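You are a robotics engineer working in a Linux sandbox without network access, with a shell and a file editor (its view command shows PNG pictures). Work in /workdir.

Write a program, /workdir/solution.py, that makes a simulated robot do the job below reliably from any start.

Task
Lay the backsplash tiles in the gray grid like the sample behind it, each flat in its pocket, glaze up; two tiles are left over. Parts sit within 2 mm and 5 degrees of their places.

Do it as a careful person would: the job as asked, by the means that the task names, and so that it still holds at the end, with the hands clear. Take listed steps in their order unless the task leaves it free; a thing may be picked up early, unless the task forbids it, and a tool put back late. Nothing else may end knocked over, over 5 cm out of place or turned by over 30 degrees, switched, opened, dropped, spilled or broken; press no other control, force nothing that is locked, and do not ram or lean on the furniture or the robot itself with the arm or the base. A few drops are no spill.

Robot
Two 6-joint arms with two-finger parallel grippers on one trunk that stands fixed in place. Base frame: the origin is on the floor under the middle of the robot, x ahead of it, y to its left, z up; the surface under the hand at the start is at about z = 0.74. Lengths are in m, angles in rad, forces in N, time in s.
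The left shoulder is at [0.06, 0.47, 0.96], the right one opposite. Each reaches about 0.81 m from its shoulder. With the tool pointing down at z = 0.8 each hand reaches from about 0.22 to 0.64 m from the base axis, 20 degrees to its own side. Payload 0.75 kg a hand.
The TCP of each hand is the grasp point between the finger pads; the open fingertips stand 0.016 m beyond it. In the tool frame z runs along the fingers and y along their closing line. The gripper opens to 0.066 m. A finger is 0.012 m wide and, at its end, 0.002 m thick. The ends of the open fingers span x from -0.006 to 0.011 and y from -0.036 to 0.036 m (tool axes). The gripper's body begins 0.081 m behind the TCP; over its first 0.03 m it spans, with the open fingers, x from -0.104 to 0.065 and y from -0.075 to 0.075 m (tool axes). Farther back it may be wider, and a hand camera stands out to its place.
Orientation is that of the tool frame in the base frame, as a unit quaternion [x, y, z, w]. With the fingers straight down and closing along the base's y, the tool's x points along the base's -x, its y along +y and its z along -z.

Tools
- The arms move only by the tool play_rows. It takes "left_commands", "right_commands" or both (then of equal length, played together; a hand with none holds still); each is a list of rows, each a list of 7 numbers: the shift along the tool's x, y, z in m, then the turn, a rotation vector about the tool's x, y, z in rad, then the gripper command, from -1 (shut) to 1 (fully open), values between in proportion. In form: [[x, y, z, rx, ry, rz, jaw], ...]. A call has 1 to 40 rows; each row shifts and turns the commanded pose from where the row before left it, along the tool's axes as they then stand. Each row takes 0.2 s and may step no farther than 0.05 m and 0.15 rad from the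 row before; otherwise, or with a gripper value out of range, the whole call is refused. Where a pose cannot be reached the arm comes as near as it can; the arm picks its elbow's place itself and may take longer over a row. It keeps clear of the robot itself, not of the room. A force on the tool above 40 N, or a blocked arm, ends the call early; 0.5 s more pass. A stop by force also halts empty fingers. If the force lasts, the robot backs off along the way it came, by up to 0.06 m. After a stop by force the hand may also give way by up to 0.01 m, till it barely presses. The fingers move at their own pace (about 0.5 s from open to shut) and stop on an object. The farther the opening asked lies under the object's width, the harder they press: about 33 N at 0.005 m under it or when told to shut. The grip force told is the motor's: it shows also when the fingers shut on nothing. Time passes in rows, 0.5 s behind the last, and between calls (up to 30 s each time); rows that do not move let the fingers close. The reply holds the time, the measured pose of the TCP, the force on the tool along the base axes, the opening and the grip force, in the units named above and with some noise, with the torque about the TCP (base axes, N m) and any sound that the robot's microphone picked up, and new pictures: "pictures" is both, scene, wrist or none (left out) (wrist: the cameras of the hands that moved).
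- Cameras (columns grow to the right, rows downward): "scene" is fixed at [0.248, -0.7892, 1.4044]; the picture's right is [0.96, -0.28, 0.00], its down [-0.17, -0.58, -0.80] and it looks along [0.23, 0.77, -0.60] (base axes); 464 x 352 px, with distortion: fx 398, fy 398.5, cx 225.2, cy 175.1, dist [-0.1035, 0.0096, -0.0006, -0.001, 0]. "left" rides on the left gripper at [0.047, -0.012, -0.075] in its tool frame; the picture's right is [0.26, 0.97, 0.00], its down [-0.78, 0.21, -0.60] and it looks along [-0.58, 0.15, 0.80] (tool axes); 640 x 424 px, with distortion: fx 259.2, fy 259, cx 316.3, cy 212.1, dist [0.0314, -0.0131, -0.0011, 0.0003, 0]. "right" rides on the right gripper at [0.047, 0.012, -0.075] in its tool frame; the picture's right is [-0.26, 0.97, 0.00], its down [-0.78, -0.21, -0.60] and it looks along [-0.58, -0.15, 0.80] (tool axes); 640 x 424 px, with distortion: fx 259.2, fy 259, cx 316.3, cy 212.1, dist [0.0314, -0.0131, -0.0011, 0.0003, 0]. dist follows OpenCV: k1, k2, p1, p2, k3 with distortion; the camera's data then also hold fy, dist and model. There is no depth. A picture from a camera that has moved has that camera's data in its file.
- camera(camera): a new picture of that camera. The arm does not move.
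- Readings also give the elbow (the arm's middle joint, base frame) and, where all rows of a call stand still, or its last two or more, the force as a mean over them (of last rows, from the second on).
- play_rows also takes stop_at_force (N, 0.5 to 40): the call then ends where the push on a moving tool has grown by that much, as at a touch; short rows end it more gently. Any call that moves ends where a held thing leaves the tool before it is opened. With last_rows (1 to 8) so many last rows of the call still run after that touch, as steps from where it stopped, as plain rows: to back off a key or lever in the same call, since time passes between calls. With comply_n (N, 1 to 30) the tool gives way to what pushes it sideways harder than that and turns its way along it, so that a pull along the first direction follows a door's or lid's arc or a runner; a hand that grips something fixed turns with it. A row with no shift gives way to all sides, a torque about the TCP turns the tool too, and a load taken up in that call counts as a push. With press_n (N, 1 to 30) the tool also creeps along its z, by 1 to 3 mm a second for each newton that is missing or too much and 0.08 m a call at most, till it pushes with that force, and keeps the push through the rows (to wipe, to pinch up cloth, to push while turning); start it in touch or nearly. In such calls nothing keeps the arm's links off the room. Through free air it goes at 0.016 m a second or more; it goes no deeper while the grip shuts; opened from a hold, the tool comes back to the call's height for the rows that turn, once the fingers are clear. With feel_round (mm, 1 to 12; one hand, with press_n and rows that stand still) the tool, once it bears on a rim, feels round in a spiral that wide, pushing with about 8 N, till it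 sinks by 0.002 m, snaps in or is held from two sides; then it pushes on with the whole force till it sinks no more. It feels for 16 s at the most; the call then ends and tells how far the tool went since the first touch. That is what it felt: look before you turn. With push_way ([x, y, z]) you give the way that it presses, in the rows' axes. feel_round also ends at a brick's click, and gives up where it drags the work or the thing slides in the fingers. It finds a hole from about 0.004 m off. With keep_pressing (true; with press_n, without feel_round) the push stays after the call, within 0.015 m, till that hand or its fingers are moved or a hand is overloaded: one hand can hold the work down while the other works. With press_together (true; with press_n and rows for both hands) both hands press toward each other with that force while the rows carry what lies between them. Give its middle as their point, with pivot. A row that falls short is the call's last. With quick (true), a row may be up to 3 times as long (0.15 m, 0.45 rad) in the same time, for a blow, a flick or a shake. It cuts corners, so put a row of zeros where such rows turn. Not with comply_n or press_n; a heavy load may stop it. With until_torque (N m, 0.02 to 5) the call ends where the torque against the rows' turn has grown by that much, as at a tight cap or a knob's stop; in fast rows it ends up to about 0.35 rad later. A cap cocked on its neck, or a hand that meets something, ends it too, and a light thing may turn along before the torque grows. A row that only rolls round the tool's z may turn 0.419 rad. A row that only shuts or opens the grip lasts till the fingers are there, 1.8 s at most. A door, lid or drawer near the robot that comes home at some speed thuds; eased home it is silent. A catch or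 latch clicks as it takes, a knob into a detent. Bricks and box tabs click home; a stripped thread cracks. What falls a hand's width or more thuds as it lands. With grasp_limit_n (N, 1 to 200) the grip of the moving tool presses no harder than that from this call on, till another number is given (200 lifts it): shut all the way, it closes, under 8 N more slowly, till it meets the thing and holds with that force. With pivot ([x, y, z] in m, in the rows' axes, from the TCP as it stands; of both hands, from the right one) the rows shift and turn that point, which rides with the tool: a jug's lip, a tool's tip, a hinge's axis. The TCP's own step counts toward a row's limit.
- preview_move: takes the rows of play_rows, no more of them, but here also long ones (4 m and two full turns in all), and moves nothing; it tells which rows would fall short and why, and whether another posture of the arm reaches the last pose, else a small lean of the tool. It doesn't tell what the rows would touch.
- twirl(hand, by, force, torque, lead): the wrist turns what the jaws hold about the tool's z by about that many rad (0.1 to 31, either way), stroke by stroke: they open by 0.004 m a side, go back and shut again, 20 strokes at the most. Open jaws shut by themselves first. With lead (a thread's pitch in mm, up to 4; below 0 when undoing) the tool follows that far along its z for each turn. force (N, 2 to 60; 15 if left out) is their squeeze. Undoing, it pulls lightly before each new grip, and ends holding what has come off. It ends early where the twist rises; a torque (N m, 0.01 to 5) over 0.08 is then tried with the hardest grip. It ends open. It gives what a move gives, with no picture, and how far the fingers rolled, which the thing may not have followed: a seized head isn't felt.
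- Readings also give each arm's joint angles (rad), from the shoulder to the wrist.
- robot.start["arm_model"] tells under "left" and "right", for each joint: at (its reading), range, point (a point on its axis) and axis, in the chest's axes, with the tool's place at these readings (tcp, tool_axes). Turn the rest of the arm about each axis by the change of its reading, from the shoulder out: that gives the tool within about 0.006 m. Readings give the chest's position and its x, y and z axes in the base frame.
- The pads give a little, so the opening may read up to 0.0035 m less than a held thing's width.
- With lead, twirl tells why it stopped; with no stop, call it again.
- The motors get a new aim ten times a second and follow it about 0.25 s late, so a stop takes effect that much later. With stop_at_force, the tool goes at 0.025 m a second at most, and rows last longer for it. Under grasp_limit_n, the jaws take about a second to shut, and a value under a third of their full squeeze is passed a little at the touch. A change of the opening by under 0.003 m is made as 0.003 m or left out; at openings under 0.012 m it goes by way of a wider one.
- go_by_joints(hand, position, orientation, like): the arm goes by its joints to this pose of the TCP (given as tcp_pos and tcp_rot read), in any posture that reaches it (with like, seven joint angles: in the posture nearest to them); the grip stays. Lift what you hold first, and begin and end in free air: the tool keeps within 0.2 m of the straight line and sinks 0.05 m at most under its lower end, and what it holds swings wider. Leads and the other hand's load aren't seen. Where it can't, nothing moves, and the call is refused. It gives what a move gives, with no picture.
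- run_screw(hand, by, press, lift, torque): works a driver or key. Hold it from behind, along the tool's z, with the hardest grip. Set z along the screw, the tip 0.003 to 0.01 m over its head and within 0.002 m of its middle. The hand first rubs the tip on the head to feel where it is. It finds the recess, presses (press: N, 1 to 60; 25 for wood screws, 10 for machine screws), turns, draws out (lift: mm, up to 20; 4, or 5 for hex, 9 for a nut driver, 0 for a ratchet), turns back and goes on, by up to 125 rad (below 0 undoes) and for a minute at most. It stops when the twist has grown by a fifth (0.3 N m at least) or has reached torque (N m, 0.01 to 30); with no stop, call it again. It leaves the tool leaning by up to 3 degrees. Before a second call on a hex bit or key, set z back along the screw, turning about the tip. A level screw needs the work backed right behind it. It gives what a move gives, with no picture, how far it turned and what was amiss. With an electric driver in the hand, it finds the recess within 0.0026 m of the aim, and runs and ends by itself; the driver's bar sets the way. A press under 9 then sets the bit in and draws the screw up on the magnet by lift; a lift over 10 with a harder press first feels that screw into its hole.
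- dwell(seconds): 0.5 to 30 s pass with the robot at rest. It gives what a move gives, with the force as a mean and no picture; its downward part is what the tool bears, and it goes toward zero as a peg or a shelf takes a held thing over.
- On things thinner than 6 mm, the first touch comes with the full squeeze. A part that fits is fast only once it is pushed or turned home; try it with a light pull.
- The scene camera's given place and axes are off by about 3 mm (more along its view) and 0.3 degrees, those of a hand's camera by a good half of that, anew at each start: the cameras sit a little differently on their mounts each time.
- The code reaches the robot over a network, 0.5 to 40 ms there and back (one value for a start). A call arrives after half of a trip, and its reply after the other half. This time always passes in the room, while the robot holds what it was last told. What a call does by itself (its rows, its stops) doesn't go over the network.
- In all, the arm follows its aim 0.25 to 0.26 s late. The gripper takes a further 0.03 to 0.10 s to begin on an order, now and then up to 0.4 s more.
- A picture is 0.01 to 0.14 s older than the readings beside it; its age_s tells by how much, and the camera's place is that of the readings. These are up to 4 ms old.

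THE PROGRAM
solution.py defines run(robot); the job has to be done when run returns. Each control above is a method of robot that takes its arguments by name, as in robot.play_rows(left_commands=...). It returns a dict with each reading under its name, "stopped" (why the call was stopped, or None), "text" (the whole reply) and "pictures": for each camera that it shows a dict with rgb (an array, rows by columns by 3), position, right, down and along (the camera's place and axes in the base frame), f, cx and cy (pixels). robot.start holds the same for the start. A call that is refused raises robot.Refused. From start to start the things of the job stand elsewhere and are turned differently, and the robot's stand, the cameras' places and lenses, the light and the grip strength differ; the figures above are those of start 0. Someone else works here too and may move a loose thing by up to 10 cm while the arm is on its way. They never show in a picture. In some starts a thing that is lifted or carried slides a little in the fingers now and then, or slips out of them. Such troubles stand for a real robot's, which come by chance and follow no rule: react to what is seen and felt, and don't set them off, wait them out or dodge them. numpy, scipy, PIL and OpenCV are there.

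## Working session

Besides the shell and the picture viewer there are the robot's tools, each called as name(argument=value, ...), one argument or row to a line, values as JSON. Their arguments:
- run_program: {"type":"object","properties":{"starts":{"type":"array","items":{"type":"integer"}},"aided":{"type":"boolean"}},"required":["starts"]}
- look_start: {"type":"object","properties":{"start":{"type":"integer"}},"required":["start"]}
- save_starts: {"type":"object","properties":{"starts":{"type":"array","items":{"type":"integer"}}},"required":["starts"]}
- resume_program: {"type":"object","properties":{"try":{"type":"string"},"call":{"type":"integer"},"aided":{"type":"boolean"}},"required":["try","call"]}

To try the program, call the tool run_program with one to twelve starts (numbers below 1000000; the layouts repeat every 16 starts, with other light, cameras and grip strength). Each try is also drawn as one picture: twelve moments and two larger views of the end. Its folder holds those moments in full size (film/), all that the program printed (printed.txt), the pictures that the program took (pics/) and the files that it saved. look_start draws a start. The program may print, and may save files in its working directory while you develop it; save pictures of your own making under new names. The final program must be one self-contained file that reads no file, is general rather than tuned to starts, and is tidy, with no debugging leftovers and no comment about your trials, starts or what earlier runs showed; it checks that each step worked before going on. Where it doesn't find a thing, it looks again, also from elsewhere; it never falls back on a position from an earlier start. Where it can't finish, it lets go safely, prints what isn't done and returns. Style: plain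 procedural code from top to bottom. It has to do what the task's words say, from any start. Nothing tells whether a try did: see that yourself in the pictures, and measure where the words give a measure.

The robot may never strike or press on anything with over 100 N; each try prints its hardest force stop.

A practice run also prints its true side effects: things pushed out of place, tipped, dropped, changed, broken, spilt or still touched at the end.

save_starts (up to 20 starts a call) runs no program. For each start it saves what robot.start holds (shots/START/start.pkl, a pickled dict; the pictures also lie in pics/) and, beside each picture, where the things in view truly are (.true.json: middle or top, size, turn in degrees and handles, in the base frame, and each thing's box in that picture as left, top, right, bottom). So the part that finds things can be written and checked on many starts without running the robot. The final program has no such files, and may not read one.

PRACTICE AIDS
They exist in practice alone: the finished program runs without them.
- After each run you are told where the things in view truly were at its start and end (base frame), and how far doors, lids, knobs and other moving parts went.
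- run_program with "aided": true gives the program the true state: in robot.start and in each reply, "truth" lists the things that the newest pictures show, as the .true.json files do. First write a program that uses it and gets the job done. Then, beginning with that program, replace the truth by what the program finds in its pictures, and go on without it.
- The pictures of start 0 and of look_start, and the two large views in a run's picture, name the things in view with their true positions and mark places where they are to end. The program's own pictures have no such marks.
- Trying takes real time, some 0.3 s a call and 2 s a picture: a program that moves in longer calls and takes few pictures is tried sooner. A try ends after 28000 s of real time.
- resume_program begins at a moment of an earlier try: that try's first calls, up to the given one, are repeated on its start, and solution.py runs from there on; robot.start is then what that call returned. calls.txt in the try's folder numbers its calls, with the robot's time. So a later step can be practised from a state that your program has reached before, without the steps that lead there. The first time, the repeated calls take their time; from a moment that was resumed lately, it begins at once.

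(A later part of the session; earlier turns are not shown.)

```bash
cd /workdir && ls && ls src dev && wc -l src/*.py && cat dev/mk.sh dev/final.sh dev/drop.py dev/dbg.py
```

```text
__pycache__
dev
pics
runs
shots
solution.py
src
src_016
src_019b
src_old
start0
dev:
S.py
a.png
an1.py
an2.py
an3.py
b.png
c1.png
c2.png
c3.png
calls.py
camerr.py
crop.py
dbg.py
drop.py
e2.py
e3.py
e4.py
e5.py
e6.py
e7.py
e8.py
exphead.py
fake.py
final.sh
fing.py
fit1.py
fmask.py
fmask2.py
hd.py
kfit.py
kfit2.py
kin.py
lib.py
m.png
m2.png
mk.sh
mksv.py
mont.py
ov.py
ovl.py
prof.png
prof.py
reach.py
resid.py
sc0.png
sc1.png
sc2.png
sc3.png
show.py
startposes.pkl
summ.py
sv
t1.py
t10.py
t11.py
t12.py
t13.py
t14.py
t15.py
t16.py
t17.py
t18.py
t19.py
t2.py
t20.py
t21.py
t22.py
t23.py
t24.py
t25.py
t26.pkl
t26.py
t26.txt
t26_0.pkl
t26_1.pkl
t26b.py
t27.py
t28.py
t29.py
t29_0.pkl
t29_1.pkl
t29b.py
t3.py
t30.py
t31.py
t4.py
t5.py
t6.py
t7.py
t8.py
t9.py
tr_004_start0.pkl
tr_004_start12.pkl
track.py
tri.py
vis.py
x.py
xhead.py

src:
a_base.py
b_vision.py
c_arm.py
d_plan.py
e_survey.py
f_work.py
g_run.py
   131 src/a_base.py
   531 src/b_vision.py
   253 src/c_arm.py
   253 src/d_plan.py
   216 src/e_survey.py
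   490 src/f_work.py
   106 src/g_run.py
  1980 total
cd /workdir; cat src/[a-z]_*.py dev/dbg.py $1 > solution.py; python -m py_compile solution.py
cd /workdir; cat src/[a-z]_*.py | grep -v '#dbg' > solution.py; python -m py_compile solution.py

# practice of the recovery: tiles are dropped or mislaid on purpose
import random
RND=random.Random()
DONE=set()
P_DROP,P_MIS=0.0,0.85
_lower=lower
def lower(job,arm,in_grid,rest):
    tile=arm['held']['tile'];r=RND.random()
    if tile['pocket'] in DONE or r>P_DROP+P_MIS:
        DONE.add(tile['pocket']);return _lower(job,arm,in_grid,rest)
    DONE.add(tile['pocket']);part=arm['held']['part']
    if r<P_DROP:
        for _ in range(50):
            B=pose(p=(RND.uniform(-.09,.03),RND.uniform(-.09,.09),CARRY-FLOOR))@job['grid']@in_grid@pose(rz(RND.uniform(-.5,.5)))@inv(part)
            a=RND.uniform(0,6.28);A=pose(p=(.05*np.cos(a),.05*np.sin(a),0))@B
            if all(can_stand(arm,obstacles(job),T,OPEN) is not None for T in(A,B)):break
        else:return _lower(job,arm,in_grid,rest)
        if not travel(job,arm,A):return False
        arm['jaw']=float(np.clip(2*(2*arm['held']['half'][1]+.004)/OPEN-1,-1,1))
        follow(job,arm,straight(arm,B,step=.03),.04,learn=0);set_opening(job,arm,0,rest=3);look(job,arm)
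        trace('DROPPED',true_name(job,tile),true_pose(job,tile))
        return False
    a=RND.uniform(0,6.28);d=RND.uniform(.0022,.0032)
    off=pose(rz(RND.uniform(-1,1)*.001/arm['held']['half'].max()),(d*np.cos(a),d*np.sin(a),.0035))
    ok=_lower(job,arm,in_grid@off,rest)
    trace('MISLAID',ok,true_name(job,tile),true_offset(job,tile))
    return ok


import pickle, time
np.set_printoptions(precision=2, suppress=True, linewidth=220)
LOG = []
TR = []
NAMES=['large cream','short brown','square teal','short black','square white','short white','square black','short teal','small yellow','long brown','small teal','small cream']
class Spy:
    def __init__(s,r): s.r=r;s.start=r.start;s.Refused=r.Refused;s.n=0;s.truth={t['name']:t for t in r.start.get('truth',[])}
    def __getattr__(s,k):
        def f(**a):
            if k=='play_rows' and s.truth and False:a['pictures']='wrist'
            r=getattr(s.r,k)(**a);s.n+=1;s.last=r;s.clock=r.get('clock')
            for t in r.get('truth',[]):s.truth[t['name']]=t
            return r
        return f
SPY=[None]
def trace(*a):
    TR.append(' '.join([f'[{SPY[0].n} p{len(LOG)}]']+[str(x).replace('np.float64','').replace('np.int64','') for x in a]));open('trace.txt','a').write(TR[-1]+'\n')
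CALLS=[]
def trace_call(arm,part):
    import sys as _s
    r=SPY[0].last
    CALLS.append(dict(n=SPY[0].n,hand=arm['hand'],fn=[_s._getframe(i).f_code.co_name for i in (2,3)],rows=len(part),aim=arm['aim'].copy(),q=arm['q'].copy(),sag=sag(arm,arm['q']),jaw=arm['jaw'],width=arm['width'],tool=tool_at(arm),force=r[arm['hand']+'_wrist_force'],lag={k:v.copy() for k,v in arm['lag'].items()},stopped=r['stopped'],clock=r['clock']))
def tpose(t): return flat(*t['centre'][:2],np.radians(t['yaw']),t['centre'][2])
def true_name(job,tile):
    if 'name' not in tile and SPY[0].truth:
        c=[t for t in SPY[0].truth.values() if t['name'].endswith('tile')]
        tile['name']=min(c,key=lambda t:np.linalg.norm(np.array(t['centre'][:2])-tile['pose'][:2,3]))['name']
    return tile.get('name',tile['pocket'] is not None and NAMES[tile['pocket']])
def true_offset(job,tile):
    th=SPY[0].truth
    if not th:return ''
    t=th[true_name(job,tile)];d=inv(tpose(th['laying grid'])@seat(tile['pocket'])[0])@tpose(t)
    return 'TRUE',((d[:3,3]+[0,0,.002])*1000).round(1),round(np.degrees(wrap(yaw_of(d),np.pi/2)),1),t.get('tilt')
def true_pose(job,tile):
    th=SPY[0].truth
    if not th:return ''
    t=th[true_name(job,tile)];d=inv(on_table(tpose(th['laying grid']),FLOOR))@tpose(t)
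    return 'TRUE',((d[:3,3]+[0,0,.006])*1000).round(1),round(yaw_of(d)*1000),t.get('tilt')
EVENTS=[]
def _snap(job,views,tile):
    return dict(views=[(v['index'],v['pose']) for v in views],G=job['grid'],pocket=tile['pocket'],truth=dict(SPY[0].truth),name=true_name(job,tile),n=SPY[0].n,tiles=[{k:t.get(k) for k in('pose','half','pocket','laid','looks','shade','lost','astray','checked','name')} for t in job['tiles']])
def trace_seat(job,views,tile): EVENTS.append(dict(_snap(job,views,tile),kind='seat'))
def trace_stray(job,views,tile,spot,T):
    EVENTS.append(dict(_snap(job,views,tile),kind='stray',spot=spot,T=T));trace("stray", T is not None and untwist(inv(job["grid"]) @ T) * 1000, true_pose(job, tile))
_look=look
def look(job,arm):
    v=_look(job,arm);v['index']=len(LOG)
    LOG.append(dict(tag=str(SPY[0].n),hand=arm['hand'],rgb=cv2.imencode('.png',v['colour'].astype(np.uint8))[1],view={k:v[k] for k in('f','fy','cx','cy','dist','q','pose')},mount=arm['mount'],width=arm['width'],truth=dict(SPY[0].truth),G=job['grid'],laid=laid(job),fn=[__import__('sys')._getframe(i).f_code.co_name for i in (1,2,3)],held=arm['held'] and dict(part=arm['held']['part'],grasp=arm['held']['grasp'],half=arm['held']['half'],pocket=arm['held']['tile']['pocket']),tiles=[{k:t.get(k) for k in('pose','half','pocket','laid','looks','shade','lost','astray','checked','name')} for t in job['tiles']]))
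    return v
_run=run
def run(robot):
    SPY[0]=Spy(robot);LOG.clear();EVENTS.clear();CALLS.clear();t0=time.time();c0=time.process_time()
    try:_run(SPY[0])
    finally:
        pickle.dump(LOG,open('log.pkl','wb'));pickle.dump(EVENTS,open('events.pkl','wb'));pickle.dump(CALLS,open('calls.pkl','wb'));print('calls',SPY[0].n,'pics',len(LOG),'real',round(time.time()-t0),'cpu',round(time.process_time()-c0))
CHEAT={}
def cheat(job,tile): return np.array(CHEAT.get(tile['pocket'],(0,0)))/1000
```

```bash
cd /workdir && cat src/a_base.py src/c_arm.py
```

```text
"""Lay the backsplash tiles in the grid like the sample."""
import cv2
import numpy as np
from scipy.optimize import least_squares, linear_sum_assignment
from scipy.spatial.transform import Rotation

# ---------------------------------------------------------------- the work
TABLE = 0.74
THICK = 0.012                       # of a tile, and of the grid's board
FLOOR = TABLE + THICK               # the pockets' floor
RIB = 0.004                         # the ribs' height
PITCH, GROUT = 0.028, 0.003
BOARD = np.array([0.124, 0.068])    # half sizes of the grid
# The grid's pockets: column, row (0 is the sample's top row), width and height in cells.
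POCKETS = [(0, 0, 3, 2), (3, 0, 1, 2), (4, 0, 2, 2), (6, 0, 2, 1), (6, 1, 2, 2), (0, 2, 1, 2),
           (1, 2, 2, 2), (3, 2, 2, 1), (5, 2, 1, 1), (3, 3, 3, 1), (6, 3, 1, 1), (7, 3, 1, 1)]
SPARE = 2                           # tiles that are left over
SAMPLE_MIDDLE, SAMPLE_SLOPE = 0.069, np.radians(60)     # its mosaic's middle above the table, and its slope

# ---------------------------------------------------------------- the robot
SIDE = {"left": 1, "right": -1}
UPPER, OFFSET, FORE, HAND = 0.3, 0.06, 0.3, 0.1997
LOW = np.array([-3.054, -1.815, 0.035, -3.054, -1.833, -3.054])
HIGH = np.array([3.054, 1.2217, 3.107, 3.054, 2.199, 3.054])
FLANGE = np.array([[0, 0, 1], [0, 1, 0], [-1, 0, 0.0]])
OPEN = 0.066
# One finger in the tool frame, y from its pad: two convex hulls, and three straight edges of its outline.
FINGER = [np.array([[10.8, 0, 16.6], [10.8, 1.2, 16.6], [1.5, 0, 16.2], [21, 5, -38], [21, 21, -38],
                    [-35, 12, -64], [-20, 5, -48], [10, 34, -64]]) / 1000,
          np.array([[28, 4, -40], [26, 34, -42], [31, 5, -54], [33, 21, -53], [25, 3.5, -64], [27, 21, -62],
                    [0, 6, -68], [0, 30, -66], [-10, 9, -50]]) / 1000]
FINGER_EDGES = np.array([[[8.73, 1.85, 16.18], [14.55, 13.42, -12.0], [1000, 1000, 0]],
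                         [[8.5, 0.12, 16.53], [3.4, 0.02, 16.32], [0, -1000, 0]],
                         [[-1.8, 0.18, 13.77], [-10.72, 2.54, -12.0], [0, -1000, 0]]]) / 1000
TIP = np.array([0.0015, 0, 0.0162])     # the corner of a fingertip that is lowest when the hand leans
FINGER_END = np.array([[rear + part * (11 - rear), y, z] for rear, thick, z in ((1.5, 2, 16.3), (-3, 4, 11), (-5, 6.5, 5))
                       for part in (0, 0.5, 1) for y in (0.5, thick)]) / 1000


# ---------------------------------------------------------------- geometry
SIDES = np.array([[1.0, 0, 0], [0, 1, 0], [-1, 0, 0], [0, -1, 0]])      # a rectangle's outward normals


def rx(a):
    return np.array([[1, 0, 0], [0, np.cos(a), -np.sin(a)], [0, np.sin(a), np.cos(a)]])


def ry(a):
    return np.array([[np.cos(a), 0, np.sin(a)], [0, 1, 0], [-np.sin(a), 0, np.cos(a)]])


def rz(a):
    return np.array([[np.cos(a), -np.sin(a), 0], [np.sin(a), np.cos(a), 0], [0, 0, 1]])


def pose(R=np.eye(3), p=(0, 0, 0)):
    T = np.eye(4)
    T[:3, :3], T[:3, 3] = R, p
    return T


def flat(x, y, yaw, z):
    return pose(rz(yaw), (x, y, z))


def yaw_of(T):
    return np.arctan2(T[1, 0], T[0, 0])


def on_table(T, z):
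    return flat(T[0, 3], T[1, 3], yaw_of(T), z)


def raised(T, dz):
    return pose(p=(0, 0, dz)) @ T


def corners(half, z=-THICK):
    return np.array([[a * half[0], b * half[1], z] for a in (-1, 1) for b in (-1, 1)])


def inv(T):
    return pose(T[:3, :3].T, -T[:3, :3].T @ T[:3, 3])


def carry(T, points):
    return points @ T[:3, :3].T + T[:3, 3]


def twist(x):
    """The pose for a shift and a rotation vector."""
    return pose(cv2.Rodrigues(np.array(x[3:], float))[0], x[:3])


def untwist(T):
    return np.r_[T[:3, 3], Rotation.from_matrix(T[:3, :3]).as_rotvec()]


def wrap(a, period=2 * np.pi):
    return (a + period / 2) % period - period / 2


def leaning(heading, tilt):
    """The tool's axes with its x toward heading and the fingers leaning that way by tilt."""
    return rz(heading) @ ry(-tilt) @ np.diag([1.0, -1, -1])


def shoulder(hand):
    return np.array([0.06, 0.47 * SIDE[hand], 0.96])


def forward(hand, q):
    s = SIDE[hand]
    upper = rz(-s * q[0]) @ ry(q[1])
    fore = upper @ ry(q[2] - np.pi / 2)
    R = fore @ rx(-s * q[3]) @ ry(q[4]) @ rx(-s * q[5]) @ FLANGE
    return pose(R, shoulder(hand) + upper @ [OFFSET, 0, UPPER] + FORE * fore[:, 0] + HAND * R[:, 2])


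def inverse(hand, T, near=None):
    """Joint angles for a tool pose. Beyond reach they are those of the stretched arm, outside the limits."""
    s = SIDE[hand]
    w = T[:3, 3] - HAND * T[:3, 2] - shoulder(hand)
    turn, r, d, link = np.arctan2(w[1], w[0]), np.hypot(w[0], w[1]), np.linalg.norm(w), np.hypot(OFFSET, UPPER)
    rise = np.arctan2(w[2], r) + np.arccos(min(1.0, (link ** 2 + d ** 2 - FORE ** 2) / (2 * link * d)))
    lift = np.arctan2(UPPER, OFFSET) - rise
    dip = -np.arctan2(w[2] - link * np.sin(rise), r - link * np.cos(rise))
    M = (rz(turn) @ ry(dip)).T @ T[:3, :3] @ FLANGE.T
    q = np.array([-s * turn, lift, dip - lift + np.pi / 2, -s * np.arctan2(M[1, 0], -M[2, 0]),
                  np.arccos(np.clip(M[0, 0], -1, 1)), -s * np.arctan2(M[0, 1], M[0, 2])])
    return q if near is None else near + wrap(q - near)


# ---------------------------------------------------------------- the arms
# A joint rests within a band of friction round its aim plus its sag: it stops short whichever way it came.
BAND = np.array([6.5, 15, 10, 3, 2, 5]) / 1000
JITTER = np.array([1.2, 1.8, 2.2, 1.3, 1.8, 1.3]) / 1000      # scatter of a joint that is moved
SHOULDER_JOINT = np.array([0, 1.0, 0, 0, 0, 0])


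def read_pose(reply, hand):
    return pose(Rotation.from_quat(reply[hand + "_tcp_rot"]).as_matrix(), reply[hand + "_tcp_pos"])


def take_readings(job, reply):
    for hand, arm in job["arms"].items():
        joints = np.delete(reply[hand + "_joint angles"], 2)
        arm["q"] = inverse(hand, read_pose(reply, hand), joints)
        arm["width"] = reply[hand + "_grip_width"]
        arm["squeeze"] = reply[hand + "_gripper_force"]
    job["reply"] = reply


def new_arm(start, hand):
    nominal = inv(read_pose(start, hand)) @ camera_pose(start["pictures"][hand])
    return dict(hand=hand, jaw=1.0, aim=None, offsets=np.zeros(6), camera=nominal, mount=nominal, nominal=nominal,
                lag={1: -BAND.copy(), -1: BAND.copy()}, load=0.0, held=None)


def camera_at(arm, q=None):
    return forward(arm["hand"], (arm["q"] if q is None else q) + arm["offsets"]) @ arm["camera"]


def tool_at(arm, q=None):
    """Where the fingers truly are at these readings."""
    return camera_at(arm, q) @ inv(arm["mount"])


def joints_for(arm, T, near=None):
    near = None if near is None else near + arm["offsets"]
    return inverse(arm["hand"], T @ arm["mount"] @ inv(arm["camera"]), near) - arm["offsets"]


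def sag(arm, q):
    """How far the joints hang from their aims under the weight of the arm and its load."""
    upper = OFFSET * np.cos(q[1]) + UPPER * np.sin(q[1])
    fore = FORE * np.sin(q[1] + q[2])
    T = forward(arm["hand"], q)
    turn = -SIDE[arm["hand"]] * q[0]
    out = HAND * (T[0, 2] * np.cos(turn) + T[1, 2] * np.sin(turn))
    weight = 9.81 * arm["load"]
    elbow = 10.5 * fore + 2.6 * out + weight * (fore + out)
    return np.array([0, 0.00315 * (elbow + (18.1 + weight) * upper), 0.0033 * elbow, 0, 0, 0])


def play(job, arm, aims, rest=2):
    """Lead the motors through these aims, a row each."""
    aims = [*aims] + [aims[-1] if aims else arm["aim"]] * rest
    while aims:
        part, aims = aims[:40], aims[40:]
        poses = [forward(arm["hand"], aim) for aim in [arm["aim"], *part]]
        rows = [[*untwist(inv(A) @ B).round(9).tolist(), arm["jaw"]] for A, B in zip(poses, poses[1:])]
        reply = job["robot"].play_rows(**{arm["hand"] + "_commands": rows})
        arm["aim"] = part[-1]
        take_readings(job, reply)
        trace_call(arm, part)  #dbg
        if reply["stopped"]:
            print("The", arm["hand"], "arm was stopped:", reply["stopped"])
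            set_aim(job, arm, aim_for(arm, arm["q"] - [0, 0.01, 0, 0, 0, 0], -SHOULDER_JOINT))
            return False
    return True


def set_aim(job, arm, aim):
    """Give the motors this very aim, by the joints. Only in free air."""
    T = forward(arm["hand"], aim)
    try:
        take_readings(job, job["robot"].go_by_joints(hand=arm["hand"], position=T[:3, 3].tolist(),
                                                     orientation=Rotation.from_matrix(T[:3, :3]).as_quat().tolist(),
                                                     like=np.insert(aim, 2, 0).tolist()))
        arm["aim"] = aim
    except job["robot"].Refused as refusal:
        print("The", arm["hand"], "arm could not go by its joints:", refusal)
        arm["aim"] = arm["q"]


def fine_steps(arm, route, pace):
    """Aims along a route of joint angles, near enough to each other to be rows."""
    aims = []
    for a, b in zip(route, route[1:]):
        count = 1
        while True:
            part = [a + (b - a) * i / count for i in range(count + 1)]
            poses = [forward(arm["hand"], q) for q in part]
            steps = np.array([untwist(inv(A) @ B) for A, B in zip(poses, poses[1:])])
            if np.linalg.norm(steps[:, :3], axis=1).max() <= pace and np.linalg.norm(steps[:, 3:], axis=1).max() < 0.145:
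                break
            count += 1
        aims += part[1:]
    return aims


def aim_for(arm, q, way):
    """The aim that brings the joints to q when they move this way (0: it holds them there)."""
    lag = np.where(way > 0, arm["lag"][1], np.where(way < 0, arm["lag"][-1], (arm["lag"][1] + arm["lag"][-1]) / 2))
    return np.clip(q - sag(arm, q) - lag, LOW, HIGH)


def learn_lag(arm, way, gain):
    seen = arm["q"] - arm["aim"] - sag(arm, arm["q"])
    for sign, lag in arm["lag"].items():
        lag += gain * (way == sign) * np.clip(seen - lag, -0.01, 0.01)
        lag[:] = np.clip(lag, -sign * BAND - 0.02, -sign * BAND + 0.02)


def follow(job, arm, route, pace=0.03, learn=0.3):
    """Move along a route of joint angles, making up for sag and friction. The slack is taken up first."""
    steps = np.diff([arm["q"], *route], axis=0)
    ways = np.where(abs(steps) > 0.002, np.sign(steps), 0)
    aims = [arm["aim"], aim_for(arm, arm["q"], ways[0])] + [aim_for(arm, q, way) for q, way in zip(route, ways)]
    done = play(job, arm, fine_steps(arm, aims, pace))
    if done:
        learn_lag(arm, ways[-1], learn)
    return done


def straight(arm, T, start=None, step=0.015):
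    """The route of joint angles along a straight line to the tool pose T."""
    q = arm["q"] if start is None else start
    A = tool_at(arm, q)
    turn = untwist(inv(A) @ T)[3:]
    count = int(max(1, np.ceil(np.linalg.norm(T[:3, 3] - A[:3, 3]) / step), np.ceil(np.linalg.norm(turn) / 0.12)))
    route = []
    for part in np.arange(1, count + 1) / count:
        R = A[:3, :3] @ twist(np.r_[0, 0, 0, turn * part])[:3, :3]
        q = joints_for(arm, pose(R, A[:3, 3] + (T[:3, 3] - A[:3, 3]) * part), q)
        route.append(q)
    return route


def miss(arm, part, target, q=None):
    """Shift and turn, in the target's axes, still wanted of a frame that rides on the tool."""
    return -untwist(inv(target) @ tool_at(arm, q) @ part)


def settle(job, arm, part, target, allowed, slope=(0, 0), tries=8):
    """Bring a frame that rides on the tool to the target, within what is allowed of each shift and turn.

    An error in height is taken along the slope. The last bit is left to the wrist where it can do it,
    since the large joints move in coarser steps."""
    def error(q):
        wanted = miss(arm, part, target, q)
        return (wanted - wanted[2] * np.r_[slope, 0, 0, 0, 0]) / allowed

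    for n in range(tries):
        now = error(arm["q"])
        if abs(now).max() < 1 + 0.1 * max(0, n - 3):
            trace("settled", n, now * allowed * 1000)  #dbg
            return True
        J = np.stack([(now - error(arm["q"] + 1e-5 * e)) / 1e-5 for e in np.eye(6)], 1)
        choices = []
        for large in np.ndindex(2, 2, 2):
            A = J * np.r_[large, 1, 1, 1]
            step = np.linalg.solve(A.T @ A + 100 * np.eye(6), A.T @ now)
            choices.append((((now - A @ step) ** 2).sum() + ((A * JITTER) ** 2).sum(), step))
        step = min(choices, key=lambda choice: choice[0])[1]
        way = np.where(abs(step) > 0.0005, np.sign(step), 0)
        if not play(job, arm, fine_steps(arm, [arm["aim"], aim_for(arm, arm["q"] + step, way)], 0.03), rest=1):
            return False
        learn_lag(arm, way, 0.4)
    trace("unsettled", error(arm["q"]) * allowed * 1000)  #dbg
    return abs(error(arm["q"])).max() < 2


def sinking(arm, part):
    """How a frame on the tool moves in its own axes for each radian of the shoulder joint."""
    return untwist(inv(tool_at(arm) @ part) @ tool_at(arm, arm["q"] + 1e-4 * SHOULDER_JOINT) @ part)[:3] / 1e-4


def slope_down(arm, part):
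    """How far that frame stands aside, along its x and y, for each step of height on that way."""
    way = sinking(arm, part)
    return way[:2] / way[2]


def sink(job, arm, part, height):
    """Lower a frame on the tool to this height by the shoulder alone, while friction holds the other joints."""
    for share in (0.7, 1, 1):
        left = (tool_at(arm) @ part)[2, 3] - height
        if left < 0.0005:
            return True
        q = arm["q"] + SHOULDER_JOINT * share * left / abs(sinking(arm, part)[2])
        aim = aim_for(arm, q, SHOULDER_JOINT)
        if share == 1 and arm["aim"][1] > aim[1] - (q - arm["q"])[1]:
            aim[1] = min(arm["aim"][1] + (q - arm["q"])[1], aim[1] + 0.004)
        if not play(job, arm, fine_steps(arm, [arm["aim"], aim], 0.008), rest=1):
            return False
    return (tool_at(arm) @ part)[2, 3] - height < 0.001


def relax(job, arm):
    """Put the aims amid the friction, so that the arm neither creeps nor presses."""
    return play(job, arm, fine_steps(arm, [arm["aim"], aim_for(arm, arm["q"], np.zeros(6))], 0.03), rest=0)


def set_opening(job, arm, opening, rest=2):
    arm["jaw"] = float(np.clip(2 * opening / OPEN - 1, -1, 1))
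    return play(job, arm, [], rest=rest)


def look(job, arm):
    """A new picture from this hand's camera, with the camera's true place."""
    reply = job["robot"].play_rows(**{arm["hand"] + "_commands": [[0, 0, 0, 0, 0, 0, arm["jaw"]]]}, pictures="wrist")
    take_readings(job, reply)
    return dict(make_view(reply["pictures"][arm["hand"]], arm["mount"], arm["width"]), arm=arm, q=arm["q"], pose=camera_at(arm))


# ---------------------------------------------------------------- calibration
def calibrate(job):
    """Find each arm's joint offsets and camera place, and the grid's places, from the sightings of the grid."""
    arms, sightings = list(job["arms"].values()), job["sightings"]
    known = np.array([[*G[:2, 3], yaw_of(G)] for G in job["places"]]).ravel()
    first = np.concatenate([np.r_[arm["offsets"], untwist(inv(arm["mount"]) @ arm["camera"])] for arm in arms] + [known])
    spread = np.tile([0.015, 0.02, 0.02, 0.05, 0.05, 0.05] + [0.0007] * 3 + [0.003] * 3, 2)

    def adopt(x):
        for arm, own in zip(arms, x[:24].reshape(2, 12)):
            arm["offsets"], arm["camera"] = own[:6], arm["mount"] @ twist(own[6:])
        job["places"] = [flat(*place, FLOOR) for place in x[24:].reshape(-1, 3)]
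        job["grid"] = job["places"][-1]

    def misfit(x):
        adopt(x)
        return np.concatenate([s["weight"] @ untwist(inv(s["pose"]) @ inv(camera_at(s["arm"], s["q"])) @ job["places"][s["place"]])
                               for s in sightings] + [x[:24] / spread, x[24:] - known])

    result = least_squares(misfit, first, loss="soft_l1", f_scale=2, x_scale=np.r_[spread, known * 0 + 0.01], max_nfev=15)
    return np.linalg.norm(misfit(result.x)[:6 * len(sightings)].reshape(-1, 6), axis=1)


def note_sighting(job, arm, view, fit):
    scatter = np.linalg.inv(fit["sharp"] + np.eye(6)) + np.diag([0.0004] * 3 + [0.0015] * 3) ** 2
    job["sightings"].append(dict(arm=arm, q=view["q"], pose=fit["pose"], place=len(job["places"]) - 1,
                                 weight=np.linalg.inv(np.linalg.cholesky(scatter))))


def find_grid(job, view, guess, span, turn, covers=()):
    """The best fit of the grid within span and turn (degrees) of a guess in the room, or None."""
    shades = {tile["pocket"]: tile["shade"] for tile in job["tiles"] if tile["laid"]}
    turns = np.radians(np.arange(-turn, turn + 1, 4))
    fits = [fit_grid(view, T, [0.03] * 3 + [0.15] * 3, (10, 8, 6, 6, 4, 4, 3, 2, 2, 2), list(shades), covers)
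            for T in search_grid(view, inv(view["pose"]) @ guess, span, turns, 3 if turn < 30 else 6, shades)]
    best = max(fits, key=lambda fit: fit["count"])
    return best if best["count"] > 100 and best["share"] > 0.68 else None
```

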